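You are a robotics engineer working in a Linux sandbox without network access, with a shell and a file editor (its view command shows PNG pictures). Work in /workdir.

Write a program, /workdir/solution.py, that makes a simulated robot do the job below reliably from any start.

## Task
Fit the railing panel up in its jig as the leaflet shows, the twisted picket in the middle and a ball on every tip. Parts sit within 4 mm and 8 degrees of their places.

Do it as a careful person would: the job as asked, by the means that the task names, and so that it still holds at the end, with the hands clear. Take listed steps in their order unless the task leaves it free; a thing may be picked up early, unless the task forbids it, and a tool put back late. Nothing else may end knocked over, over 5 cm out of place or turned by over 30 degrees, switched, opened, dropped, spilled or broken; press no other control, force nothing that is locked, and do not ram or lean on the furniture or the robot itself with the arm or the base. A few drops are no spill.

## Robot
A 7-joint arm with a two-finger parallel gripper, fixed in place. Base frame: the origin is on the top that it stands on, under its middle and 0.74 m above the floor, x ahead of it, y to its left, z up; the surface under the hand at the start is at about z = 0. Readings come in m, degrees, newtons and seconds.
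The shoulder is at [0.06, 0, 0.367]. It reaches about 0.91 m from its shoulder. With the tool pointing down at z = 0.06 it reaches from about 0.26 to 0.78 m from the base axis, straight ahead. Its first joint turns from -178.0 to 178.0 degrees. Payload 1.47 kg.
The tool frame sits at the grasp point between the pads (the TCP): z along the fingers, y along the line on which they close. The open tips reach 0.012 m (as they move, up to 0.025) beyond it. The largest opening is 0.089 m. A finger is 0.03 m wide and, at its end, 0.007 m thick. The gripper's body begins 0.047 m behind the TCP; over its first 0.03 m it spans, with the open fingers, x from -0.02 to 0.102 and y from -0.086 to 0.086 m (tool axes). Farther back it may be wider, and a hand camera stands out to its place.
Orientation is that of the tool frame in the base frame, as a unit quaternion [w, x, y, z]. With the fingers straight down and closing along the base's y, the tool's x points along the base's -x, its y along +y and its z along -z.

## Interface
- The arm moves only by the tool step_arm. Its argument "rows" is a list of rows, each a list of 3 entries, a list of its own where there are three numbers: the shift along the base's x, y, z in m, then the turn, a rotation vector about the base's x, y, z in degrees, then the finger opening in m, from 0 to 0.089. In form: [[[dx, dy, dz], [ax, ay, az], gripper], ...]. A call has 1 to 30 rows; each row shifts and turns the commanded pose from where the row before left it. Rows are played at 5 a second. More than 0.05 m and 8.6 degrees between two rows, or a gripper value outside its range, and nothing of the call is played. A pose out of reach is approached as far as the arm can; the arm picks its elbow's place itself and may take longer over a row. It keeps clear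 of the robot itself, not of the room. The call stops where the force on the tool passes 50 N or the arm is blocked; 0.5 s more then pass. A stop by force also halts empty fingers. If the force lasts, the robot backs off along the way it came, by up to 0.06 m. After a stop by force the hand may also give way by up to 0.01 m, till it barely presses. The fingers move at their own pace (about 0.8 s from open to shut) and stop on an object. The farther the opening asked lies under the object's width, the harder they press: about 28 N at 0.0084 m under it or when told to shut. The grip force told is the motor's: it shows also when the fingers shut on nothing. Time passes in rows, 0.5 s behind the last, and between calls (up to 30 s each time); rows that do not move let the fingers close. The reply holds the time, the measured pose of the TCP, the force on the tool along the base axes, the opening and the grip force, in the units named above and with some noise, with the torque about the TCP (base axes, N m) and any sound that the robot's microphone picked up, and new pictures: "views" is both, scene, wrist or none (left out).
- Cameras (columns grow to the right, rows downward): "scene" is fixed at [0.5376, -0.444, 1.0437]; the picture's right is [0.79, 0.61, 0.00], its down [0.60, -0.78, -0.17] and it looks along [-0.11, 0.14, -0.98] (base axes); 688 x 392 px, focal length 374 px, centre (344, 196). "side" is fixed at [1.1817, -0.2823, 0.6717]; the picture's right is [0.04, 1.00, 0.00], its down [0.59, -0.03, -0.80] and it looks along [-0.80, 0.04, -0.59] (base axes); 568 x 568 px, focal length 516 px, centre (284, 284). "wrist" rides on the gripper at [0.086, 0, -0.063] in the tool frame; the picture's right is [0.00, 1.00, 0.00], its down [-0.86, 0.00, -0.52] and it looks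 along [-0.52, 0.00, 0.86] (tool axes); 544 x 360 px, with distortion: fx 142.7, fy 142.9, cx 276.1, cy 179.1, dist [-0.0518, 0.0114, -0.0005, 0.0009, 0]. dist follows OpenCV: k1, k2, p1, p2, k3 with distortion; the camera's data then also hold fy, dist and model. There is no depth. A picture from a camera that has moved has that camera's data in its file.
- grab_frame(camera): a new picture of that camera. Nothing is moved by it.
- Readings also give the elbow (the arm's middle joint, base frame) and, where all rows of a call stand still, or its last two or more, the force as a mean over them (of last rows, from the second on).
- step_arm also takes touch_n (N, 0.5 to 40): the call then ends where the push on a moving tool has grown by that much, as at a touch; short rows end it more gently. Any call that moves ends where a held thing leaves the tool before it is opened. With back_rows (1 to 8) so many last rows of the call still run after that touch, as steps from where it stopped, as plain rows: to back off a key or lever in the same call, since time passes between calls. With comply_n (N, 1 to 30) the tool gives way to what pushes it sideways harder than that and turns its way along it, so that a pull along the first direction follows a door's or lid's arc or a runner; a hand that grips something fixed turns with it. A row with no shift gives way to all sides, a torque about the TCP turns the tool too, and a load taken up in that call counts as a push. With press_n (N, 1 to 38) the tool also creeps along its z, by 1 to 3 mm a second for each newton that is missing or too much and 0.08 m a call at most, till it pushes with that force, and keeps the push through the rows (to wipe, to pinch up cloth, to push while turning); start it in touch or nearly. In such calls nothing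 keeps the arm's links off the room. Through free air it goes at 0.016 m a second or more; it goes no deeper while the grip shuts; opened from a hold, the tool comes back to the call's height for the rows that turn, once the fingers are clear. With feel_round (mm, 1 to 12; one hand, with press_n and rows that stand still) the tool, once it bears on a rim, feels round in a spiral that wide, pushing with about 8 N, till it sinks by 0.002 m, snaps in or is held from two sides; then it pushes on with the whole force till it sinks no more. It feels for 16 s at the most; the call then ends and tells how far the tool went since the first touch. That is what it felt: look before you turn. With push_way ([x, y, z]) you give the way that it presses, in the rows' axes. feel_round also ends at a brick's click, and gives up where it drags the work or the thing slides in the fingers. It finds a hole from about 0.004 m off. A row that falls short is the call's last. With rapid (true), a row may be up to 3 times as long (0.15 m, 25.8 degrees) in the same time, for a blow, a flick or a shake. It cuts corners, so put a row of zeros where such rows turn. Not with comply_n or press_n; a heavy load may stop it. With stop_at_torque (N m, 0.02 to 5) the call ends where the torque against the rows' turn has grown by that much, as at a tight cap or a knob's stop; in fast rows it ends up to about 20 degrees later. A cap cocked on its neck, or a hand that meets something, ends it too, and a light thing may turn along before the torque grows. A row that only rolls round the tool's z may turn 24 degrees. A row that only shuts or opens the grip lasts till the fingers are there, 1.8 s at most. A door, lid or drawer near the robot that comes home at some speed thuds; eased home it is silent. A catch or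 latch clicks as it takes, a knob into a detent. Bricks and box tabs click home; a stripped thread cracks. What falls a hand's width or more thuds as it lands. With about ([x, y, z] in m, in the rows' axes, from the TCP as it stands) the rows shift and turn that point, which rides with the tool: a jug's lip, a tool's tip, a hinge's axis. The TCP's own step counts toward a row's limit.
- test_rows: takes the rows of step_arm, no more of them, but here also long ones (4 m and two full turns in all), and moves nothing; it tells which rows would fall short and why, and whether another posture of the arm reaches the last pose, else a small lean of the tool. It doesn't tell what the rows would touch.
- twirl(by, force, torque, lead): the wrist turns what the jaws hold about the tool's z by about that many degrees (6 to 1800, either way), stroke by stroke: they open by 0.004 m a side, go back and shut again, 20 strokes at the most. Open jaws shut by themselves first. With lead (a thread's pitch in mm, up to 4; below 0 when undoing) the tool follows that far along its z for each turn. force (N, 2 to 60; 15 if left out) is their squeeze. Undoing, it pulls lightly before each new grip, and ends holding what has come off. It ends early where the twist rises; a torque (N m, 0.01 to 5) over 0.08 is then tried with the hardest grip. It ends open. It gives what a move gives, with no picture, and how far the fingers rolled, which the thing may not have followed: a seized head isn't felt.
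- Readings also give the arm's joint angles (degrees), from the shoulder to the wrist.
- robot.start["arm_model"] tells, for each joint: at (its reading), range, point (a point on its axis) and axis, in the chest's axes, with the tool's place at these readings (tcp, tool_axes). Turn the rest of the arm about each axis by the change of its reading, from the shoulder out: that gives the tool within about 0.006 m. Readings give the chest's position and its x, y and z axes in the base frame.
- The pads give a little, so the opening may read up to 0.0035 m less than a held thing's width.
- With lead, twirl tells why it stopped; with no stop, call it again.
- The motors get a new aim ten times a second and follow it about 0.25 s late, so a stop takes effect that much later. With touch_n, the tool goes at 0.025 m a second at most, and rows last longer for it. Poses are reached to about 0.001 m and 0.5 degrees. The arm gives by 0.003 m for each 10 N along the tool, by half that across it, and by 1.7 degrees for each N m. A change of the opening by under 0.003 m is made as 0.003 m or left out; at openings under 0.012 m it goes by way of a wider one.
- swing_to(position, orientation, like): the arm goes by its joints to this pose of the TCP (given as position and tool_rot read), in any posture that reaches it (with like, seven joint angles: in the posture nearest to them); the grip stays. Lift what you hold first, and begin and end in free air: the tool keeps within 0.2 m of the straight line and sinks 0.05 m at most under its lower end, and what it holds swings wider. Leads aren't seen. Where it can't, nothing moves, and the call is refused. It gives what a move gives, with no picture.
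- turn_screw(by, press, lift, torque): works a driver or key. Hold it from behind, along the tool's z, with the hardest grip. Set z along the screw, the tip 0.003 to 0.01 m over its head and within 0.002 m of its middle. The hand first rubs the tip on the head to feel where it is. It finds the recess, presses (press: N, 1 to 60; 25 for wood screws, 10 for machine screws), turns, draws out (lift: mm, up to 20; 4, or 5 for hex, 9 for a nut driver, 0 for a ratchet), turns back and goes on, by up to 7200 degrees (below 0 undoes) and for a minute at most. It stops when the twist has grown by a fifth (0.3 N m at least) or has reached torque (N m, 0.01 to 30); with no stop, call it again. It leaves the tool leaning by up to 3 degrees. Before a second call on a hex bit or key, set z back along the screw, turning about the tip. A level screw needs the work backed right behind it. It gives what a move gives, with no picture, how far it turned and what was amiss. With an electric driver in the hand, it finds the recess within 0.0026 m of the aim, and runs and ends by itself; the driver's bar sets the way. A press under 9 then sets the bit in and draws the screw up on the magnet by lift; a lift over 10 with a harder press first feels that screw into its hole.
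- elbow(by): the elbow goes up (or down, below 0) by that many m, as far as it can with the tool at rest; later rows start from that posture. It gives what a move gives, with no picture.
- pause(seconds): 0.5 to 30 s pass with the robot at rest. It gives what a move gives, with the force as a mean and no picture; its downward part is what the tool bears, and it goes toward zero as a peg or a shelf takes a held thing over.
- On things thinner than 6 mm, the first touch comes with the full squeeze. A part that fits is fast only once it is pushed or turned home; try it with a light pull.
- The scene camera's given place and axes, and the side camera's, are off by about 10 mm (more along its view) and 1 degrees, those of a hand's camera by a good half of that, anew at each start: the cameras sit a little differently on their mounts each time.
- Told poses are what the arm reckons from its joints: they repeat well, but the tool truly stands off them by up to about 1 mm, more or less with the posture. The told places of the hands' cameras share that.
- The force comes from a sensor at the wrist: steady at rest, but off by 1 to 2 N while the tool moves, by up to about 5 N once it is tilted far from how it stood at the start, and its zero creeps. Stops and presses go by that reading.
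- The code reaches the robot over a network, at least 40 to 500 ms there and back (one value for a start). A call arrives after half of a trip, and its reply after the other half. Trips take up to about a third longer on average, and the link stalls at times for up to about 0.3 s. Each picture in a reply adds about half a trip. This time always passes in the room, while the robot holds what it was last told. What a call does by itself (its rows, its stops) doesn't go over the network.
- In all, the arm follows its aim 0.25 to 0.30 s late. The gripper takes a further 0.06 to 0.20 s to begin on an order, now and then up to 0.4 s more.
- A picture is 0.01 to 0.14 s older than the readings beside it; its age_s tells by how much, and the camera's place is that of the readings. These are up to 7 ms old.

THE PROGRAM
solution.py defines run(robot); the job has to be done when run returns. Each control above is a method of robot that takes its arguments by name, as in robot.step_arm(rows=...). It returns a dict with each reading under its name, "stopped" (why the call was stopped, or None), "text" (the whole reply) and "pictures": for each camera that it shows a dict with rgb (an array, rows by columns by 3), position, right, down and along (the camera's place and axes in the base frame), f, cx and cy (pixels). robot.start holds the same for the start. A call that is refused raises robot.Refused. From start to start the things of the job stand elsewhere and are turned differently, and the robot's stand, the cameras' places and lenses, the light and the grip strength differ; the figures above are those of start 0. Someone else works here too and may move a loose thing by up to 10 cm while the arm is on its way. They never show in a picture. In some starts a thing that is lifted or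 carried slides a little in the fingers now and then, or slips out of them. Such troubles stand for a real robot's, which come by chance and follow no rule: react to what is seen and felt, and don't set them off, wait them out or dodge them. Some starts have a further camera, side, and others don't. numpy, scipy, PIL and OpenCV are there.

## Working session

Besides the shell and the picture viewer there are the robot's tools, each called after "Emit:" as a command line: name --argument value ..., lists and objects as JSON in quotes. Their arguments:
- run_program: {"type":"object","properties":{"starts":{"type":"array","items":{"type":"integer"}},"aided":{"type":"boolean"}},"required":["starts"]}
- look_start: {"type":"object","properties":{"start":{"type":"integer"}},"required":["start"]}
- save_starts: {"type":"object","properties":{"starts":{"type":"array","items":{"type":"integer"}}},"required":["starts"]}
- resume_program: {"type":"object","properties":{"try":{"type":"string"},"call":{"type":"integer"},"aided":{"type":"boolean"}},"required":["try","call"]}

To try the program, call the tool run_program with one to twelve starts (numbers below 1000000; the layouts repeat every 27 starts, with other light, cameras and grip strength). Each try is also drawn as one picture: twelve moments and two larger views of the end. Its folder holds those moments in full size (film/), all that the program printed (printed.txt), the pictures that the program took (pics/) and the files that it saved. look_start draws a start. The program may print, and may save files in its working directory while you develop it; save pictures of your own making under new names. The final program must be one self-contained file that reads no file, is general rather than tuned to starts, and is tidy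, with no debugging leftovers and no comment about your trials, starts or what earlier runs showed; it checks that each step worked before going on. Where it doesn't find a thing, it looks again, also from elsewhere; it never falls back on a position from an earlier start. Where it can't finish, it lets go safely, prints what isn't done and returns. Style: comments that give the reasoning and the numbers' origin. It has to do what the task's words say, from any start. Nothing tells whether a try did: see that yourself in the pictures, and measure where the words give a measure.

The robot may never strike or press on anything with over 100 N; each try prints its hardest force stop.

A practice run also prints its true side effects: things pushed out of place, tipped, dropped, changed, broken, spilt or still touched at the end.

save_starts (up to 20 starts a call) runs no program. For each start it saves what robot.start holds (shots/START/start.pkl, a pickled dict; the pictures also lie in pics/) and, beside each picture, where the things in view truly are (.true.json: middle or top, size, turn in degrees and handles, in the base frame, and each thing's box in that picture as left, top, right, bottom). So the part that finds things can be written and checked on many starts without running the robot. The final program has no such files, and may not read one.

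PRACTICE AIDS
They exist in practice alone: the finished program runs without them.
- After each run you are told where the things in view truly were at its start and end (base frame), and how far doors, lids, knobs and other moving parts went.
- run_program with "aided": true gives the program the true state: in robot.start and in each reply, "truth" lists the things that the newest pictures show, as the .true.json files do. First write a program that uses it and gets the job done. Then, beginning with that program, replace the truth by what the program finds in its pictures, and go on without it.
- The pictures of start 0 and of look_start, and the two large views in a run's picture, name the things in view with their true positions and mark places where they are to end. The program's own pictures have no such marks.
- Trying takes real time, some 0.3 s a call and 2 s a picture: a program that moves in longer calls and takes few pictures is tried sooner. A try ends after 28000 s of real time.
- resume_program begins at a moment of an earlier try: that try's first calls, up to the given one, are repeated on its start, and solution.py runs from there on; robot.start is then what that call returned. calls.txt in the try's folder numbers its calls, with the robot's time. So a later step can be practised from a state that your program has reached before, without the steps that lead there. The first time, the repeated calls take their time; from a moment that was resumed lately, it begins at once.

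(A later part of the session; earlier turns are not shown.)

```bash
cd /workdir; cat dev/src/30_vision.py
```

```text
# --------------------------------------------------------------------------------------------
# Seeing
# --------------------------------------------------------------------------------------------

def ramp(x, zero, one):
    return np.clip((x - zero) / (one - zero), 0, 1)


def blur(image, sigma):
    return cv2.GaussianBlur(image.astype(np.float32), (0, 0), sigma)


def sample(image, uv, how=cv2.INTER_LINEAR):
    """The image at pixel places given as an array of rows by columns by 2."""
    return cv2.remap(image, uv.astype(np.float32), None, how)


def told_pose(picture):
    axes = np.array([picture["right"], picture["down"], picture["along"]]).T
    return Pose(picture["position"], Rotation.from_matrix(axes).as_matrix())


class Picture:
    """A picture of any camera, taken at its word."""

    def __init__(self, picture):
        self.data = picture
        self.rgb = blur(picture["rgb"], 0.6)
        self.clear = np.ones(self.rgb.shape[:2], np.float32)

    @property
    def camera(self):
        return told_pose(self.data)

    def pixels(self, points):
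        """Points in the camera's frame to pixels."""
        data = self.data
        k1, k2, p1, p2, _ = data.get("dist", [0] * 5)
        depth = np.maximum(points[..., 2], 1e-3)
        x, y = np.clip(points[..., 0] / depth, -3, 3), np.clip(points[..., 1] / depth, -3, 3)
        r2 = x * x + y * y
        k = 1 + k1 * r2 + k2 * r2 * r2
        x, y = x * k + 2 * p1 * x * y + p2 * (r2 + 2 * x * x), y * k + p1 * (r2 + 2 * y * y) + 2 * p2 * x * y
        return np.stack([data["f"] * x + data["cx"], data.get("fy", data["f"]) * y + data["cy"]], -1)

    def project(self, points):
        return self.pixels(self.camera.inv()(points))


class Eye:
    """What is known about the hand's camera: where it sits, and the colour it gives the wood."""

    def __init__(self, tool, picture):
        self.told = self.mount = tool.inv() @ told_pose(picture)
        self.wood = None


class View(Picture):
    """A picture of the hand's camera."""

    def __init__(self, eye, picture, position, opening):
        super().__init__(picture)
        self.eye = eye
        # The camera's axes are told with one more digit than the tool's.
        self.tool = Pose(position, told_pose(picture).R @ eye.told.R.T)
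        # The lens smears beyond 55 degrees off its axis, and the hand hides the foot of the picture.
        self.clear[:5] = self.clear[305:] = self.clear[:, :85] = self.clear[:, 467:] = 0
        inner, tip = opening / 2, tip_reach(opening)
        for side in (-1, 1):
            for box in (((-0.015, 0.015), (inner + 0.001, inner + 0.011), (-0.03, tip)),
                        ((-0.016, 0.016), (inner + 0.003, inner + 0.018), (-0.04, tip - 0.018)),
                        ((-0.016, 0.016), (inner * 0.6 + 0.007, inner + 0.03), (-0.07, tip - 0.042))):
                corners = np.array(list(product(*box))) * [1, side, 1]
                uv = self.pixels(eye.mount.inv()(corners))
                cv2.fillConvexPoly(self.clear, cv2.convexHull(uv.round().astype(np.int32)), 0)

    @property
    def camera(self):
        return self.tool @ self.eye.mount

    def shows(self, point):
        return sample(self.clear, self.project(point)[None, None])[0, 0] > 0.99

    def clear_of(self, things):
        """The clear pixels, less those that the things cover."""
        clear = self.clear.copy()
        for thing in things:
            for points in SURFACES[thing.kind.name]:
                cv2.fillConvexPoly(clear, cv2.convexHull(self.project(thing.pose(points)).round().astype(np.int32)), 0)
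        return cv2.erode(clear, np.ones((3, 3)))

    @cached_property
    def contrast(self):
        """Brightness and tint against the wood's. Shadows leave no mark in the tint."""
        q = self.rgb / self.eye.wood
        return np.dstack([q.mean(2), 1.5 * (q[..., 2] - q[..., 0])]).astype(np.float32)

    @cached_property
    def colours(self):
        """For each colour, how much each pixel looks like it (0 to 1).

        The hue, log(blue / red) against the wood's, hardly changes with the lighting: gold -0.8,
        brown racks -0.15, wood 0, floor, paper and silver 0.4, steel 0.6 and the jig 1.4.
        """
        q = self.rgb / self.eye.wood
        hue = np.log((q[..., 2] + 0.03) / (q[..., 0] + 0.03))
        light = q[..., 1]
        # The hand shades the table, so brightness is taken against that of the wood nearby.
        wooden = (np.abs(hue) < 0.1) & (light > 0.4)
        light = light * (blur(wooden, 12) + 0.02) / (blur(wooden * light, 12) + 0.02)
        black = ramp(light, 0.55, 0.4) * ramp(hue, -0.3, -0.1) * ramp(hue, 1.0, 0.8)
        grey = ramp(hue, 0.1, 0.25) * ramp(hue, 1.1, 0.9)
        colours = {
            "wood": ramp(np.abs(hue), 0.17, 0.1) * ramp(light, 0.5, 0.65),
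            "gold": ramp(hue, -0.2, -0.45),
            "silver": ramp(hue, 0.05, 0.2) * ramp(hue, 1.1, 0.9) * ramp(light, 0.3, 0.5),
            "steel": ramp(hue, 0.2, 0.45) * ramp(hue, 1.1, 0.9) * ramp(light, 1.1, 0.9),
            "iron": np.maximum(ramp(light, 0.8, 0.6) * ramp(hue, -0.14, -0.04) * ramp(hue, 1.0, 0.8),
                               grey * ramp(light, 1.2, 1.0)),
            "black": black,
            "blue": ramp(hue, 0.5, 1.0),
        }
        colours = {name: image.astype(np.float32) for name, image in colours.items()}
        # Where the jig's blue fades into the wood, a thin line has the hue of silver.
        colours["silver"] = cv2.morphologyEx(colours["silver"], cv2.MORPH_OPEN, np.ones((3, 3)))
        # The twist's bright glints lie between its dark flanks.
        closed = cv2.morphologyEx(colours["iron"], cv2.MORPH_CLOSE, np.ones((7, 7)))
        colours["iron"] = np.maximum(colours["iron"], closed * grey.astype(np.float32))
        return colours


def outline(part, eye):
    """Points along the outline of one solid as seen from `eye`, with their tangents."""
    shape, middle, half = part
    eye = eye - middle
    lines = []

    def straight(centre, axis):
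        count = max(2, min(25, int(half[axis] / 0.002)))
        along = np.linspace(-1, 1, count) * (half[axis] - min(0.002, 0.6 * half[axis]))
        lines.append((centre + along[:, None] * np.eye(3)[axis], np.tile(np.eye(3)[axis], (count, 1))))

    angles = np.linspace(0, 2 * np.pi, 36, endpoint=False)[:, None]
    if shape == "ball":
        towards, k = unit(eye), half[0] / np.linalg.norm(eye)
        a = unit(np.cross(towards, [0.1, 0.2, 1]))
        b = np.cross(towards, a)
        ring = a * np.cos(angles) + b * np.sin(angles)
        lines.append((half[0] * (k * towards + np.sqrt(1 - k * k) * ring), np.cross(towards, ring)))
    elif shape == "rod":
        ring = EX * np.cos(angles) + EY * np.sin(angles)
        facing = ring @ eye > half[0]
        for end in (-1, 1):
            rim = ring[facing != (end * eye[2] > half[2])]
            lines.append((half[0] * rim + end * half[2] * EZ, np.cross(EZ, rim)))
            if facing.any():
                aside = end * np.degrees(np.arccos(half[0] / np.hypot(*eye[:2])))
                straight(half[0] * turn(EZ, heading(eye) + aside) @ EX, 2)
    else:
        for axis, first, second in product(range(3), (-1, 1), (-1, 1)):
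            corner = np.roll([0, first, second], axis)
            faces_seen = np.sum(corner * eye > half)
            if (corner[2] == 1 and eye[2] > 0) if shape == "hole" else faces_seen == 1:
                straight(corner * half, axis)
    if not lines:
        return np.zeros((0, 3)), np.zeros((0, 3))
    return middle + np.vstack([p for p, _ in lines]), np.vstack([t for _, t in lines])


def in_line(part, eye, points):
    """Which of the sight lines from `eye` through the points meet the solid."""
    start, way = (eye - part.middle) / part.half, (points - eye) / part.half + 1e-12
    near, far = np.zeros(len(points)), np.full(len(points), np.inf)
    round_axes = {"rod": 2, "ball": 3}.get(part.shape, 0)
    if round_axes:
        s, w = start[:round_axes], way[:, :round_axes]
        a, b = np.sum(w * w, 1), w @ s
        root = np.sqrt(np.maximum(b * b - a * (s @ s - 1), 0))
        near, far = np.maximum(near, (-b - root) / a), (-b + root) / a
    for axis in range(round_axes, 3):
        t = (np.array([[-1], [1]]) - start[axis]) / way[:, axis]
        near, far = np.maximum(near, t.min(0)), np.minimum(far, t.max(0))
    return near < far


def silhouette(view, kind, seen, others=()):
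    """The part's outline in a view: points in its own frame, pixels and outward normals.

    `seen` is its pose in the camera's frame. Stretches in line with other things are left out.
    """
    eye = seen.inv().p
    found = []
    for part in kind.solids:
        points, tangents = outline(part, eye)
        uv = view.pixels(seen(points))
        along = unit(view.pixels(seen(points + 1e-4 * tangents)) - uv + 1e-9)
        normals = along[:, ::-1] * [-1, 1]
        outward = np.sign(np.sum((uv - view.pixels(seen(part.middle))) * normals, 1) + 1e-9)
        normals *= outward[:, None] * (-1 if part.shape == "hole" else 1)
        keep = seen(points)[:, 2] > 0.02
        for other in kind.solids:
            if other is not part and "hole" not in (other.shape, part.shape):
                keep &= ~in_line(other, eye, points)
        found.append(np.hstack([points, uv, normals])[keep])
    found = np.vstack(found)
    for thing in others:
        camera = thing.pose.inv() @ view.camera
        for other in thing.kind.solids:
            found = found[~in_line(other, camera.p, (camera @ seen)(found[:, :3]))]
    if len(found):
        found = found[sample(view.clear, (found[:, 3:5] + 2 * found[:, 5:])[None])[0] > 0.99]
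    return found[:, :3], found[:, 3:5], found[:, 5:]


def edges(view, colour, uv, normals, reach):
    """Search along each normal for the step from that colour to another: offsets and weights."""
    steps = np.arange(-reach - 2, reach + 2.01, 0.5)
    at = uv[:, None] + steps[:, None] * normals[:, None]
    along = normals[:, None, ::-1] * [-1, 1]
    # Silver is about as bright as the wood, so there the step in colour counts as well.
    image = np.dstack([view.contrast, 0.25 * view.colours[colour]]) if colour == "silver" else view.contrast
    profile = sum(sample(image, at + k * along, cv2.INTER_CUBIC) for k in (-1, 0, 1)) / 3
    slope = np.linalg.norm(gaussian_filter1d(profile, 1.0, axis=1, order=1), axis=2) * 2
    # Shiny parts mirror the wood at their rim, so the inside is judged 2 and 4 px in.
    inside = np.maximum(*(sample(view.colours[colour], at - k * normals[:, None]) for k in (2, 4)))
    change = np.clip(inside - sample(view.colours[colour], at + 2 * normals[:, None]), 0, 1)[:, 4:-4]
    before, here, after = slope[:, 3:-5], slope[:, 4:-4], slope[:, 5:-3]
    steps = steps[4:-4]
    # 0.08 per pixel is the slope of a clear edge; the wood's grain gives about 0.02.
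    weight = np.minimum(here / 0.08, 1) * (0.15 + 0.85 * change) * ((here >= before) & (here > after))
    pick = np.arange(len(uv)), np.argmax(weight * np.sqrt(here) * np.exp(-(steps / reach) ** 2), 1)
    bend = np.minimum(before[pick] - 2 * here[pick] + after[pick], -1e-9)
    offsets = steps[pick[1]] + 0.5 * np.clip(0.5 * (before[pick] - after[pick]) / bend, -1, 1)
    return offsets, weight[pick]


def adjust(views, kind, place, spread, reaches, others=()):
    """Fit parameters so that a part's outline meets the edges in the views.

    place(x, view) is the part's pose in that camera's frame; spread[i] is how far x[i] is expected
    to lie from 0. Returns x and the share of the outline that has a fitting edge within a pixel.
    """
    spread = np.asarray(spread, float)
    free = np.flatnonzero(spread)
    x, swell, support = np.zeros(len(spread)), 0.0, 0.0
    for reach in reaches:
        rows, agreed = [], []
        for view in views:
            points, uv, normals = silhouette(view, kind, place(x, view), others)
            if len(points) < 4:
                continue
            offsets, weights = edges(view, kind.colour, uv, normals, reach)
            slopes = [np.sum((view.pixels(place(x + 0.01 * spread * (np.arange(len(x)) == i), view)(points))
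                              - uv) * normals, 1) / 0.01 for i in free]
            # A last unknown: blur shrinks a small round thing by up to a pixel, which would read as distance.
            slopes.append(np.full(len(points), float(kind in FITTINGS)))
            agreed.append((np.abs(offsets - swell) < 1) * np.minimum(2 * weights, 1))
            # Neighbours along an edge err together: a view counts as 20 readings good to 0.3 px.
            rows.append(np.column_stack(slopes + [offsets, weights * min(1, 20 / len(points)) / 0.3 ** 2]))
        if not rows:
            break
        rows = np.vstack(rows)
        J, offsets, weights = rows[:, :-2], rows[:, -2], rows[:, -1]
        step, so_far = np.zeros(len(free) + 1), np.append(x[free] / spread[free], 0)
        for scale in np.linspace(reach, max(0.5, reach / 4), 6):
            w = weights / (1 + ((offsets - J @ step) / scale) ** 2)
            step = np.linalg.solve(J.T @ (w[:, None] * J) + np.eye(len(step)), J.T @ (w * offsets) - so_far)
        x[free] += step[:-1] * spread[free]
        swell = step[-1]
        # A glimpse of a few points proves nothing.
        support = sum(map(np.sum, agreed)) / max(sum(map(len, agreed)), 30)
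    return x, support


def nudge(pose, x, pivot):
    """Shift a pose by x[:3] mm and turn it by x[3:] degrees, in the axes of `pivot` and about it."""
    return pivot @ Pose(x[:3] * MM, turn(x[3:6], 1)) @ pivot.inv() @ pose


def refine(views, thing, spread, reaches=(5, 3, 2, 1.5, 1.5), pivot=None, others=()):
    """A thing that stands still, fitted to views. By default it turns about its origin, in base axes."""
    pivot = pivot or Pose(thing.pose.p)
    x, support = adjust(views, thing.kind, lambda x, view: view.camera.inv() @ nudge(thing.pose, x, pivot),
                        spread, reaches, others)
    return Thing(thing.kind, nudge(thing.pose, x, pivot), support)


def refine_held(view, held, spread):
    """The same for a thing in the hand, its pose in the tool's frame. It moves in its own axes, about the TCP."""
    pivot = Pose(R=held.pose.R)
    x, support = adjust([view], held.kind, lambda x, view: view.eye.mount.inv() @ nudge(held.pose, x, pivot),
                        spread, (4, 3, 2, 1.5, 1.5))
    return Thing(held.kind, nudge(held.pose, x, pivot), support)


def calibrate(views, jig):
    """Find the camera's true mount together with the jig, from views with the hand turned many ways.

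    The told mount is off by some 6 mm and 0.6 degrees, far more than the holes forgive.
    """
    eye = views[0].eye

    def poses(x):
        return nudge(eye.mount, x[:6], Pose(eye.mount.p)), nudge(jig, x[6:], Pose(jig.p))

    def place(x, view):
        mount, plate = poses(x)
        return (view.tool @ mount).inv() @ plate

    x, support = adjust(views, JIG, place, [8, 8, 8, 1, 1, 1, 20, 20, 1, 0, 0, 3],
                        (20, 14, 10, 6, 4, 3, 2, 1.5, 1.5))
    eye.mount, jig = poses(x)
    return jig, support


def blue_plates(picture):
    """Blue patches on the table within reach, the most jig-like first: (misfit, pose)."""
    cell = 3 * MM
    line = np.arange(-0.9, 0.9, cell)
    grid = np.dstack([*np.meshgrid(line, line), np.full((len(line),) * 2, JIG_TOP)])
    blue = ((picture.rgb[..., 2] > 1.4 * picture.rgb[..., 0] + 4) * picture.clear).astype(np.float32)
    mask = (sample(blue, picture.project(grid)) > 0.5).astype(np.uint8)
    found = []
    for contour in cv2.findContours(mask, cv2.RETR_EXTERNAL, cv2.CHAIN_APPROX_NONE)[0]:
        centre, sides, angle = cv2.minAreaRect(contour)
        centre, (width, length) = line[0] + cell * np.array(centre), np.sort(sides) * cell
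        if width > 0.04 and length > 0.1 and 0.25 < np.hypot(*centre) < 0.8:
            # The plate's x is its long side, taken to point away from the robot.
            yaw = heading(centre) + wrap(angle + 90 * (sides[1] > sides[0]) - heading(centre), 180)
            found.append((abs(length - 0.36) + 4 * abs(width - 0.08), Pose([*centre, 0], turn(EZ, yaw))))
    return sorted(found, key=lambda item: item[0])


def wood_colour(view, jig):
    """The median of the warm pixels round the jig."""
    around = np.dstack([*np.meshgrid(np.linspace(-0.25, 0.25, 50), np.linspace(-0.12, 0.12, 30)),
                        np.zeros((30, 50))])
    rgb = sample(view.rgb, view.project(jig(around))).reshape(-1, 3)
    return np.median(rgb[rgb[:, 2] < 0.8 * rgb[:, 0]], 0)
```

```bash
cd /workdir; cat dev/src/35_find.py; cat dev/src/38_room.py
```

```text
# --------------------------------------------------------------------------------------------
# Finding the loose parts
# --------------------------------------------------------------------------------------------

CELL = 2 * MM
# Scores that a true part exceeds and a stain, a shadow or another part does not.
LEAST_SCORE = {TUBE: 0.5, FLAT: 0.5, POST: 0.5, PLAIN: 0.43, TWISTED: 0.43, SHOE: 0.75, LARGE: 0.72, SMALL: 0.75}


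def smooth(image, inside):
    """The mean of a map over the cells whose offsets (u, v) in m satisfy `inside`."""
    line = np.arange(-90, 91) * CELL
    kernel = inside(*np.meshgrid(line, line)).astype(np.float32)
    rows, columns = (np.abs(k - 90).max() for k in np.nonzero(kernel))
    kernel = kernel[90 - rows:91 + rows, 90 - columns:91 + columns]
    return cv2.filter2D(image, -1, kernel / kernel.sum())


def ring(image, inner, outer):
    return smooth(image, lambda u, v: (np.hypot(u, v) >= inner) & (np.hypot(u, v) <= outer))


def stripe(image, direction, along, across):
    """The mean over the cells within those ranges, either way, along and across a heading."""
    def inside(u, v):
        c, s = np.cos(np.radians(direction)), np.sin(np.radians(direction))
        x, y = np.abs(c * u + s * v), np.abs(c * v - s * u)
        return (along[0] <= x) & (x <= along[1]) & (across[0] <= y) & (y <= across[1])
    return smooth(image, inside)


def distance_to(mask):
    """For each cell, how far it is to the nearest cell of the mask, in m."""
    return np.minimum(cv2.distanceTransform((~mask).astype(np.uint8), cv2.DIST_L2, 5) * CELL, 1)


def peaks(score, least, apart, most):
    """Cells of the highest scores that lie that far apart, the best first."""
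    score, found = score.copy(), []
    while len(found) < most and score.max() > least:
        row, column = np.unravel_index(np.argmax(score), score.shape)
        found.append((row, column))
        cv2.circle(score, (int(column), int(row)), int(apart / CELL), 0, -1)
    return found


def fill(views, thing):
    """How much more of a ball's colour lies 7 mm within its outline than 5 mm outside it."""
    # The collar of a standing ball mirrors the wood and is left out.
    kind, found = Kind("ball", thing.kind.colour, 0, thing.kind.solids[:1 if thing.upright else 2]), []
    for view in views:
        _, uv, normals = silhouette(view, kind, view.camera.inv() @ thing.pose)
        if len(uv):
            mm = normals * MM * view.data["f"] / np.linalg.norm(view.camera.p - thing.middle)
            inner, outer = (sample(view.colours[kind.colour], (uv + k * mm)[None])[0] for k in (-7, 5))
            found.extend(inner - outer)
    # A true fit reaches 0.95 standing, but only 0.8 with the collar.
    return np.mean(found or [0]) / (0.95 if thing.upright else 0.8)


def refit(views, thing, others=(), reaches=(6, 4, 3, 2, 1.5, 1.5)):
    """A loose part fitted to views, moving only in the ways that its posture allows."""
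    kind, on_end = thing.kind, thing.on_end
    if kind in FITTINGS:
        thing = refine(views, thing, [5, 5, 0.5, 0, 0, 0 if on_end else 25], reaches, Pose(thing.middle), others)
        if kind is LARGE:  # Its rim mirrors the wood, which may leave little of an outline.
            thing.score = max(0.3 * thing.score + 0.7 * fill(views, thing), 0.9 * thing.score)
        return thing
    if on_end:
        return refine(views, thing, [4, 4, 1, 0.3, 0.3, 0], reaches, None, others)
    # What lies flat on the table stays there; only a thing that lies on something may slope or roll.
    free = thing.points[:, 2].min() > 1e-4 or np.abs(thing.pose.R[2]).max() < 0.9999
    thing = refine(views, thing, [8, 4, 2 * free, 1.5 * (free and kind in RAILS), 2 * free, 3], reaches,
                   Pose(thing.middle, turn(EZ, heading(thing.axis))), others)
    thing.score *= thing.points[:, 2].min() > -0.003
    return thing


def fit_small(views, kind, spot, others):
    """A shoe or ball near that spot: standing, on its side or, a shoe only, on its head."""
    guesses = [resting(kind, spot + shift, np.eye(3)) for shift in 0.007 * np.array([0 * EX, EX, -EX, EY, -EY])]
    guesses += [resting(kind, spot, lying(kind, direction)) for direction in range(0, 360, 45)]
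    if kind is SHOE:
        guesses.append(resting(kind, spot, turn(EX, 180)))
    # A fallen posture has more freedom to fit, so it has to win by a margin.
    return max((refit(views, guess, others, (4, 3, 2, 1.5, 1.5)) for guess in guesses),
               key=lambda thing: thing.score + 0.06 * thing.upright)


def fit_long(views, kind, middle, axis, others):
    """A rail or a fallen bar: flat on the table under that line, along it or, a rail, rolled."""
    foot, level = middle * [1, 1, 0], unit(axis * [1, 1, 0])
    guesses = [laid_along(kind, foot, level), laid_along(kind, middle, axis)]
    guesses += [Thing(kind, guesses[0].pose.moved(JIG_TOP * EZ))]
    if kind in RAILS:
        guesses += [laid_along(kind, foot, level, roll) for roll in (-37, 37, 90)]
    found = [refit(views, guess, others) for guess in guesses]
    # The plain posture has the least freedom to fit, so the others have to win by a margin.
    return max(found, key=lambda thing: thing.score + 0.08 * (thing is found[0]))


def fit_closely(view, thing, others):
    """A thing that is roughly known, fitted to one close view."""
    if thing.kind in RAILS:  # One edge may be up on something, which does not show from afar.
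        found = [refit([view], laid_along(thing.kind, thing.middle, thing.axis, roll), others)
                 for roll in (0, -18, 18, -37, 37, 90)]
        return max(found, key=lambda rail: rail.score + holes_match([view], rail) + 0.1 * (rail is found[0]))
    # A wide search may catch a neighbour's stronger edge, so it has to fit clearly better.
    near, wide = refit([view], thing, others, (2, 1.5, 1.5)), refit([view], thing, others)
    return wide if wide.score > near.score + 0.2 else near


def holes_match(views, rail):
    """A rail that was pushed along its length still fits its outline, but not its holes."""
    holes = Kind("holes", rail.kind.colour, 0, rail.kind.solids[1:])
    return refine(views, Thing(holes, rail.pose), [1, 1, 0, 0, 0, 0], (2, 1.5)).score


def is_in_place(view, thing, others):
    """Whether a view shows a part of the panel where it belongs. A bar leans a little until the rail is on."""
    lean = 0.7 * (thing.kind in BARS)
    seen = refine([view], thing, [1.5, 1.5, 1, lean, lean, 0], (3, 2, 1.5), others=others)
    # An empty place scores up to 0.25, or 0.4 for a shoe, whose rim is in line with the tube's edges.
    return (seen.score > (0.5 if thing.kind is SHOE else 0.38)
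            and np.linalg.norm(seen.middle - thing.middle) < (0.007 if lean else 0.0035))


def perched(views, thing, others):
    """A fitting, or the flat rail, that sits on top of the tips and has not gone down; or None."""
    if thing.kind not in (*FITTINGS, FLAT):
        return None
    guesses = [Thing(thing.kind, thing.pose.at(TIP + height)) for height in (-0.007, -0.002, 0.003)]
    seen = max((refine(views, guess, [2, 2, 2, 3, 3, 0], others=others) for guess in guesses),
               key=lambda found: found.score)
    return seen if seen.score > 0.45 else None


def select(found, wanted, known):
    """The best of the found things within reach, at most wanted[kind] of each and no two in one place."""
    chosen = []
    for thing in sorted(found, key=lambda thing: -thing.score):
        if (thing.score > LEAST_SCORE[thing.kind] and np.hypot(*thing.middle[:2]) < 0.9
                and sum(alike(other.kind) is alike(thing.kind) for other in chosen) < wanted[alike(thing.kind)]
                and not any(other.meets(thing.middle) for other in known + chosen)):
            chosen.append(thing)
    return chosen


class Survey:
    """The table as several views agree on it, on a grid in the jig's frame.

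    A place at the right height looks the same from everywhere; at a wrong height the views differ.
    """

    CORNER, FAR_CORNER = np.array([-0.44, -0.34]), np.array([0.58, 0.36])  # all that is in reach

    def __init__(self, views, jig):
        self.views, self.jig = views, jig
        u, v = np.meshgrid(*(np.arange(*ends, CELL) for ends in zip(self.CORNER, self.FAR_CORNER)))
        self.grid = jig(np.dstack([u, v, 0 * u]))
        wood, seen = self.layers("wood", 0)
        self.bare = (wood * seen).max(0)

    def cells(self, points):
        """The column and row of the cell under each point."""
        cells = np.round((self.jig.inv()(points)[..., :2] - self.CORNER) / CELL).astype(np.int32)
        return np.clip(cells, 0, np.array(self.bare.shape[::-1], np.int32) - 1)

    def under(self, maps, points):
        """The values of a map, or of a stack of maps, under the points."""
        columns, rows = np.moveaxis(self.cells(points), -1, 0)
        return maps[..., rows, columns]

    def heights(self, things):
        """A map of how high those things rise."""
        heights = np.zeros_like(self.bare)
        parts = [thing.pose(points) for thing in things for points in SURFACES[thing.kind.name]]
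        for points in sorted(parts, key=lambda points: points[:, 2].max()):
            cv2.fillConvexPoly(heights, cv2.convexHull(self.cells(points)), points[:, 2].max())
        return heights

    def clutter(self, things):
        """A map of how high all else may rise: what is not bare wood, the higher the wider it is.

        The leaflet's easel is 0.27 m high. Shadows and outlines reach 12 mm round a known thing.
        """
        free = (self.bare > 0.5) | (distance_to(self.heights(things) > 0) < 0.012)
        heights = np.minimum(1.5 * distance_to(free), 0.27)
        return heights * (heights > 0.005)

    def layers(self, colour, z, others=()):
        """For each view, that colour at that height over each cell, and whether the view shows it."""
        places = [view.project(self.grid + z * EZ) for view in self.views]
        others = [other for other in others if other.kind is not JIG]
        return (np.array([sample(view.colours[colour], uv) for view, uv in zip(self.views, places)]),
                np.array([sample(view.clear_of(others), uv) for view, uv in zip(self.views, places)]))

    def agreed(self, colour, z, others):
        values, seen = self.layers(colour, z, others)
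        return (values * seen).sum(0) / np.maximum(seen.sum(0), 1.5)

    def nearest_views(self, point):
        showing = [view for view in self.views if view.shows(point)]
        return sorted(showing, key=lambda view: np.linalg.norm(view.camera.p - point))[:4]

    def still_there(self, thing, things):
        """A thing that was found before, with a score that is 0 if it has gone."""
        others = [other for other in things if other is not thing and other.kind is not JIG]
        seen = refit(self.nearest_views(thing.middle), thing, others, (2, 1.5, 1.5))
        # Having been there counts for it.
        thing.score = (seen.score + 0.08) * (np.linalg.norm(seen.middle - thing.middle) < 0.004)
        return thing

    def fittings(self, kind, others):
        """Shoes or balls: spots of their colour and size that hide the wood and have it round them."""
        _, middle, (radius, _, _) = kind.solids[0]
        layers = [self.agreed(kind.colour, z, others) for z in (max(middle[2], 0.018), radius)]
        spot = np.maximum(*(ring(layer, 0, 0.7 * radius) - 1.5 * ring(layer, radius + 0.008, radius + 0.016)
                            for layer in layers))
        known = self.heights(others)
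        around = ring(np.maximum(self.bare, known > 0), radius + 0.006, radius + 0.014)
        score = spot * (1 - 0.5 * ring(self.bare, 0, 0.006)) * ramp(around, 0.1, 0.7) * (known < 0.01)
        # The jig is searched apart, or its white lettering would crowd out a silver ball on the table.
        cells = peaks(score * (known == 0), 0.25, 0.028, 5) + peaks(score * (known > 0), 0.25, 0.028, 3)
        spots = [self.grid[cell] + known[cell] * EZ for cell in cells]
        others = [other for other in others if other.kind is not JIG]
        return [fit_small(self.nearest_views(spot), kind, spot, others) for spot in spots
                if len(self.nearest_views(spot)) > 1]

    def long_parts(self, kinds, others):
        """Rails or fallen bars: stripes of their colour, unlike what lies beside and beyond them.

        One end may rest on the jig, the tube or the rack, so the stripe is sought at several heights.
        """
        length, half = max(kinds[0].solids[0].half), min(kind.width for kind in kinds) / 2
        levels = np.arange(0.01, 0.06, 0.008)
        layers = np.array([self.agreed(kinds[0].colour, z, others) for z in levels])
        lines = []
        for colour in (layers[0], layers.max(0) ** 2):
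            scores = [stripe(colour, direction, (0, length), (0, 0.8 * half))
                      - 0.5 * stripe(colour, direction, (0, length), (half + 0.008, half + 0.014))
                      - 0.3 * stripe(colour, direction, (length + 0.004, length + 0.02), (0, half))
                      for direction in range(0, 180, 3)]
            direction, most = 3 * np.argmax(scores, 0) + heading(self.jig.R[:, 0]), len(lines) + 3
            for cell in peaks(np.max(scores, 0), 0.35, 0.02, 40):
                offsets = [turn(EZ, -along) @ (self.grid[cell] - middle) for middle, along in lines[most - 3:]]
                if len(lines) < most and all(abs(u) > length or abs(v) > 0.022 for u, v, _ in offsets):
                    lines.append((self.grid[cell], direction[cell]))
        found, known, others = [], self.heights(others), [other for other in others if other.kind is not JIG]
        for middle, along in lines:
            axis = turn(EZ, along) @ EX
            section = self.under(layers, middle + np.linspace(-0.9, 0.9, 40)[:, None] * length * axis)
            slopes = [np.linspace(*ends, 40).round().astype(int) for ends in product(range(len(levels)), repeat=2)]
            z = levels[max(slopes, key=lambda slope: section[slope, range(40)].sum())]
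            middle, axis = middle + z.mean() * EZ, unit(1.8 * length * axis + (z[-1] - z[0]) * EZ)
            if len(self.nearest_views(middle)) > 1:
                found += [fit_long(self.nearest_views(middle), kind, middle, axis, others) for kind in kinds]
        for thing in found:  # It cannot lie within something else.
            thing.score *= np.mean(thing.line(15)[:, 2] > self.under(known, thing.line(15)) + 0.001)
        return found

    def standing_bars(self, middle, others):
        """Bars in a rack round `middle`: spots with iron over them at every height, in every view that shows it."""
        layers = [self.layers("iron", z) for z in np.arange(0.05, 0.18, 0.02)]
        iron, seen = np.array(layers).transpose(1, 0, 2, 3, 4)
        each = ((iron * seen).sum(0) + 0.7) / (seen.sum(0) + 1)
        score = (each.min(0) + each.mean(0)) / 2
        score = (ring(score, 0, 0.004) - ring(score, 0.016, 0.024)) * (self.heights(others) == 0)
        score *= (seen.min(1).sum(0) > 1.5) & (np.linalg.norm(self.grid - middle, axis=2) < 0.2)
        poses = [Pose(self.grid[cell] + 0.096 * EZ, self.jig.R) for cell in peaks(score, 0.17, 0.025, 8)]
        # The two sorts of picket look too alike from afar; the jaws tell them apart.
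        return [refit(self.views, Thing(kind, pose), [Thing(POST, other) for other in poses if other is not pose])
                for pose in poses for kind in (POST, PLAIN)]


# --------------------------------------------------------------------------------------------
# Keeping clear
# --------------------------------------------------------------------------------------------

# Spheres along the forearm: how far back from the wrist, and how far it bows out to the right there.
FOREARM = ((0, 0), (0, 0.02), (0.05, 0), (0.05, 0.04), (0.1, 0.02), (0.1, 0.065), (0.15, 0.065), (0.2, 0.05),
           (0.25, 0.02), (0.3, 0))
RAKE = 0.07  # how far a hemmed-in thing is drawn out: the hand's half width


@lru_cache(maxsize=None)
def hand_spheres(opening):
    """The hand as spheres in the tool's frame: x, y, z, radius, and the room to leave round each.

    The sizes are the data sheet's; the fingers' linkage draws in as they shut.
    """
    inner, tip = opening / 2, tip_reach(opening)
    spheres = []
    for side in (-1, 1):
        spheres += [(x, side * (inner + r), tip - back, r, 0.004) for x in (-0.01, 0, 0.01)
                    for back, r in ((0.005, 0.004), (0.015, 0.005), (0.027, 0.006))]
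        spheres += [(0, side * (inner + 0.008), tip - 0.045, 0.014, 0.008),
                    (0, side * (0.7 * inner + 0.035), -0.066, 0.02, 0.01)]
    spheres += [(x, y, -0.063, 0.017, 0.01) for x in (0.03, 0.06, 0.086) for y in (-0.015, 0.015)]
    spheres += [(0.06, 0, -0.11, 0.03, 0.01)] + [(0, 0, z, 0.043, 0.015) for z in (-0.11, -0.15, -0.2, -0.25)]
    return np.array(spheres)


class Room:
    """The free space over the table."""

    LEVELS = np.arange(0.005, 0.275, 0.005)

    def __init__(self, arm, survey, heights):
        self.arm, self.survey = arm, survey
        # For each level, how far it is across the table to something that rises so high.
        self.across = np.array([distance_to(heights > level - 0.003) for level in self.LEVELS])

    def clearance(self, points):
        over = np.maximum(points[..., 2, None] - self.LEVELS, 0)
        return np.hypot(np.moveaxis(self.survey.under(self.across, points), 0, -1), over).min(-1)

    def ease(self, postures, opening, held=None):
        """For each posture of the arm: 1 or more with room to spare, 0 at a touch, -9 out of reach."""
        joints, axes, tcp, tool = self.arm.chain(postures)
        spheres = np.array([hand_spheres(width) for width in np.broadcast_to(opening, len(tcp)).round(3)])
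        if held:
            spheres = np.hstack([spheres, [[(*point, 0.002, 0.01) for point in held.points[::3]]] * len(tcp)])
        forearm = np.stack([joints[:, 4] - back * axes[:, 4] - bow * axes[:, 5] for back, bow in FOREARM], 1)
        centres = np.hstack([tcp[:, None] + spheres[..., :3] @ tool.transpose(0, 2, 1), forearm])
        radii, margins = np.vstack([spheres[0, :, 3:], [(0.044, 0.02)] * len(FOREARM)]).T
        # Finger tips and the held part may come down to the table; nothing else may.
        above = np.where(radii > 0.01, centres[..., 2], np.inf)
        leeway = self.arm.leeway(postures)
        return np.min([
            ((np.minimum(self.clearance(centres), above) - radii) / margins).min(1),
            np.where(leeway > 0, leeway / 7, -9),
            # A wall stands 0.5 m to the jig's left, and a pole 0.2 m behind the shoulder.
            (0.43 - self.survey.jig.inv()(centres)[..., 1].max(1)) / 0.03,
            (np.sum((joints[:, 3] - joints[:, 1]) * np.cross(axes[:, 1], EZ), 1) + 0.14) / 0.04], 0)

    def ease_along(self, paths, opening):
        """The least ease on each of some short paths of the tool, which have equally many poses."""
        postures, ease = None, np.inf
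        for poses in zip(*paths):
            postures = self.arm.postures(poses, postures)
            ease = np.minimum(ease, self.ease(postures, opening))
        return ease

    def route(self, goal, held):
        """Up, across and down, no higher than needed, since a part that slips falls that far.

        Returns the two upper corners and the posture at the second.
        """
        arm, routes, last = self.arm, [], self.arm.postures([goal])[0]
        for z in np.arange(max(arm.aim.p[2], goal.p[2]), max(arm.aim.p[2], 0.38) + 0.001, 0.02):
            first, second = arm.drawn_in(arm.aim.at(z), arm.angles), arm.drawn_in(goal.at(z), last)
            up = arm.postures(between(arm.aim, first, 0.01, 6), arm.angles)
            down = arm.postures(between(second, goal, 0.01, 6), last)
            ease = self.ease(np.vstack([up, np.linspace(up[-1], down[0], 60), down]), arm.opening, held)
            # The two ends are given; the route has to be no worse than they are.
            routes.append((ease.min() - min(ease[0], ease[-1], 1), first, second, down[0]))
            if routes[-1][0] > -0.05:
                break
        return max(routes, key=lambda route: route[0])[1:]

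    def ways_to_rake(self, thing):
        """Directions in which a long thing can be drawn towards open table, the most promising first."""
        line, along = thing.line(15), unit(thing.axis * [1, 1, 0])

        def merit(way):
            blocked = np.mean(self.clearance(np.array([line + k * RAKE * way for k in (0.3, 0.65, 1)])) < 0.001)
            return np.minimum(self.clearance((line + RAKE * way) * [1, 1, 0]), 0.08).mean() - 0.3 * blocked

        ways = [turn(EZ, angle) @ along for angle in range(0, 360, 90)]
        return sorted((way for way in ways if merit(way) > merit(0 * way) + 0.005), key=merit, reverse=True)


def top_grip(thing, R, gap=0.0015):
    """The tool's pose to take a thing with those tool axes, the finger tips that far over its underside.

    A leaning hand takes it towards the low edge of the pads, which are 30 mm wide.
    """
    points = thing.points
    underside = points[np.linalg.norm((points - thing.middle)[:, :2], axis=1) < 0.03, 2].min()
    pose = Pose(thing.middle + 0.009 * R[2, 0] * R[:, 0], R)
    lowest = pose([[x, 0, tip_reach(thing.kind.width)] for x in (-0.015, 0.015)])[:, 2].min()
    return pose.moved(R[:, 2] * max(underside + gap - lowest, 0) / R[2, 2])


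def grips(thing):
    """Ways to take a thing from above, as (cost, tool pose). Cheap: no lean, camera facing the base."""
    leans, on_end = (0, 8, 16, 22, 28, 35, 42), thing.on_end
    if thing.kind in BARS and on_end:
        # By the upper 50 mm, the camera facing along the jig, clear of the rack's other bars.
        return [(lean, Pose(thing.pose([0, 0, 0.066]), hand(heading(thing.pose.R[:, 0]), lean))) for lean in leans]
    shifts = [0] if thing.kind in FITTINGS else [0, -0.03, 0.03]
    # What is thick enough can be taken with one finger over the jig.
    gaps = [0.0015, JIG_TOP + 0.0025] if np.ptp(thing.points[:, 2]) > 0.0195 else [0.0015]
    offsets = [0]
    if thing.kind in FITTINGS:  # One that has fallen may be taken end to end, and a sphere askew.
        offsets = range(0, 180, 15) if on_end else [0, 90] if thing.kind is SHOE else [0, 90, -15, 15, -30, 30]
    options = []
    for offset, side, lean, shift, gap in product(offsets, (0, 180), leans + (-20,), shifts, gaps):
        yaw = offset + side + heading(thing.middle if on_end else thing.axis)
        facing = abs(wrap(yaw - heading(thing.middle) - 180))
        cost = abs(lean) + 0.1 * facing + 1000 * (abs(shift) + gap - gaps[0]) + 0.3 * abs(offset) * (not on_end)
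        if facing < 160 or not on_end:
            options.append((cost, top_grip(thing, hand(yaw, lean), gap).moved(shift * thing.axis)))
    return options


def rakes(thing, way):
    """Where to set the shut fingers down to draw a long thing that way: behind it, or else on top of it."""
    points, options = thing.points - thing.middle, []
    half_height = np.max(points @ np.cross(thing.axis, unit(np.cross(EZ, thing.axis))))
    behind = [0, np.max(points @ way) + 0.004] if abs(way @ thing.axis) < 0.5 else [0]
    for shift, back, yaw, lean in product((0, -0.04, 0.04, -0.07, 0.07), behind, range(0, 360, 90), (0, -20, 20, 35, 50)):
        R = hand(heading(way) + yaw, lean)
        # The corner of the tips that is lowest, or else foremost.
        corner = min((R @ [x, y, tip_reach(0)] for x in (-0.015, 0.015) for y in (-0.007, 0.007)),
                     key=lambda corner: corner @ (EZ - 0.01 * way))
        spot = thing.middle + shift * thing.axis + half_height * EZ - back * way
        options.append((0.5 * abs(lean) + 400 * abs(shift) + 25 * (not back), Pose(spot - corner, R)))
    return options


def slanted_grips(thing):
    """Ways to take a fallen thing so that it can be turned on end.

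    The quarter turn is split as 55 and -35 degrees of lean: more of either meets the table.
    """
    axis = thing.pose.R[:, 2]
    if axis[2] < -0.8:  # a shoe on its head
        return [(0.1 * abs(offset), top_grip(thing, hand(heading(thing.middle) + 180 + offset, 50)))
                for offset in range(-120, 121, 30)]
    if thing.kind in BARS:  # either end may become the top
        return [(0, top_grip(thing, hand(heading(end * axis), 55)).moved(0.068 * end * axis)) for end in (-1, 1)]
    return [(0, top_grip(thing, hand(heading(axis), 55)))]


def way_out(thing, pose):
    """The tool's path as it lifts a thing that it took at that pose.

    A bar that is taken by one end would swing in the pads: it is reared with its foot on the table.
    """
    if thing.kind not in BARS or pose.R[2, 2] < -0.65:
        return [pose, pose.moved(0.04 * retreat(thing, pose))]
    up = thing.axis * np.sign(thing.axis @ (pose.p - thing.middle))
    foot = thing.middle - 0.09 * up
    turns = [turn(unit(np.cross(up, EZ)), angle) for angle in np.linspace(0, np.degrees(np.arccos(up[2])), 10)]
    path = [Pose(pose.p, R @ pose.R).at((foot + R @ (pose.p - foot))[2]) for R in turns]
    return path + [path[-1].moved(0.04 * EZ)]


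def grip_width(thing, R):
    """How wide a thing is between the jaws of a tool with those axes."""
    if thing.kind in RAILS or abs(thing.axis @ R[:, 1]) > 0.8:
        return np.ptp(thing.points @ R[:, 1])
    return thing.kind.width


def open_width(thing, R):
    """Room to spare on each side: 6 mm beside the rails, which may lie close, and 8 mm or more elsewhere."""
    return grip_width(thing, R) + (0.012 if thing.kind in RAILS else 0.02 if thing.kind in BARS else 0.016)


def retreat(thing, pose):
    """The way back from a grip: along the fingers, but straight up from the rack."""
    return EZ if thing.kind in BARS and thing.upright else -pose.R[:, 2]


def squared(held):
    """A thing in the tool's frame once the jaws have centred it and squared it to the pads."""
    kind, R = held.kind, held.pose.R
    # Friction holds a rail that is rolled by over 13 degrees as it is, and so a fitting taken end to end.
    if abs(R[1, 2]) < (0.22 if kind in RAILS else 0.8):
        z = unit(R[:, 2] * [1, 0, 1])
        R = np.column_stack([np.cross(EY, z), EY, z])
    pose = Pose(held.middle - R @ kind.solids[0].middle, R)
    across = Thing(kind, pose).points[:, 1]
    return Thing(kind, pose.moved(-(across.min() + across.max()) / 2 * EY))


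def upright_lean(held):
    """The lean of the hand that brings the held thing upright."""
    x, _, z = hand(0) @ held.pose.R[:, 2]
    return -np.degrees(np.arctan2(x, z))


def can_stand(held):
    return abs(held.pose.R[1, 2]) < 0.2 and -39 < upright_lean(held) < 47


def can_fit(held):
    """A fitting is turned on its tip, which a hand that leans far cannot do between its neighbours."""
    return can_stand(held) and (held.kind not in FITTINGS or -8 < upright_lean(held) < 25)


def setting_axes(held):
    """Tool axes at yaw 0 for setting the held thing down: on end if the hand can lean that far."""
    if held.kind in RAILS:  # On its narrow side the tube tips over from 34 degrees on.
        x, _, z = hand(0) @ held.axis
        return hand(0, np.degrees(np.arctan(z / x))) @ turn(EX, 40 if abs(held.pose.R[1, 2]) > 0.8 else 0)
    if abs(held.pose.R[1, 2]) > 0.8:
        return hand(0)
    lean = upright_lean(held)
    return hand(0, lean if can_stand(held) else lean - np.sign(lean) * (80 if held.kind is LARGE else 90))
```

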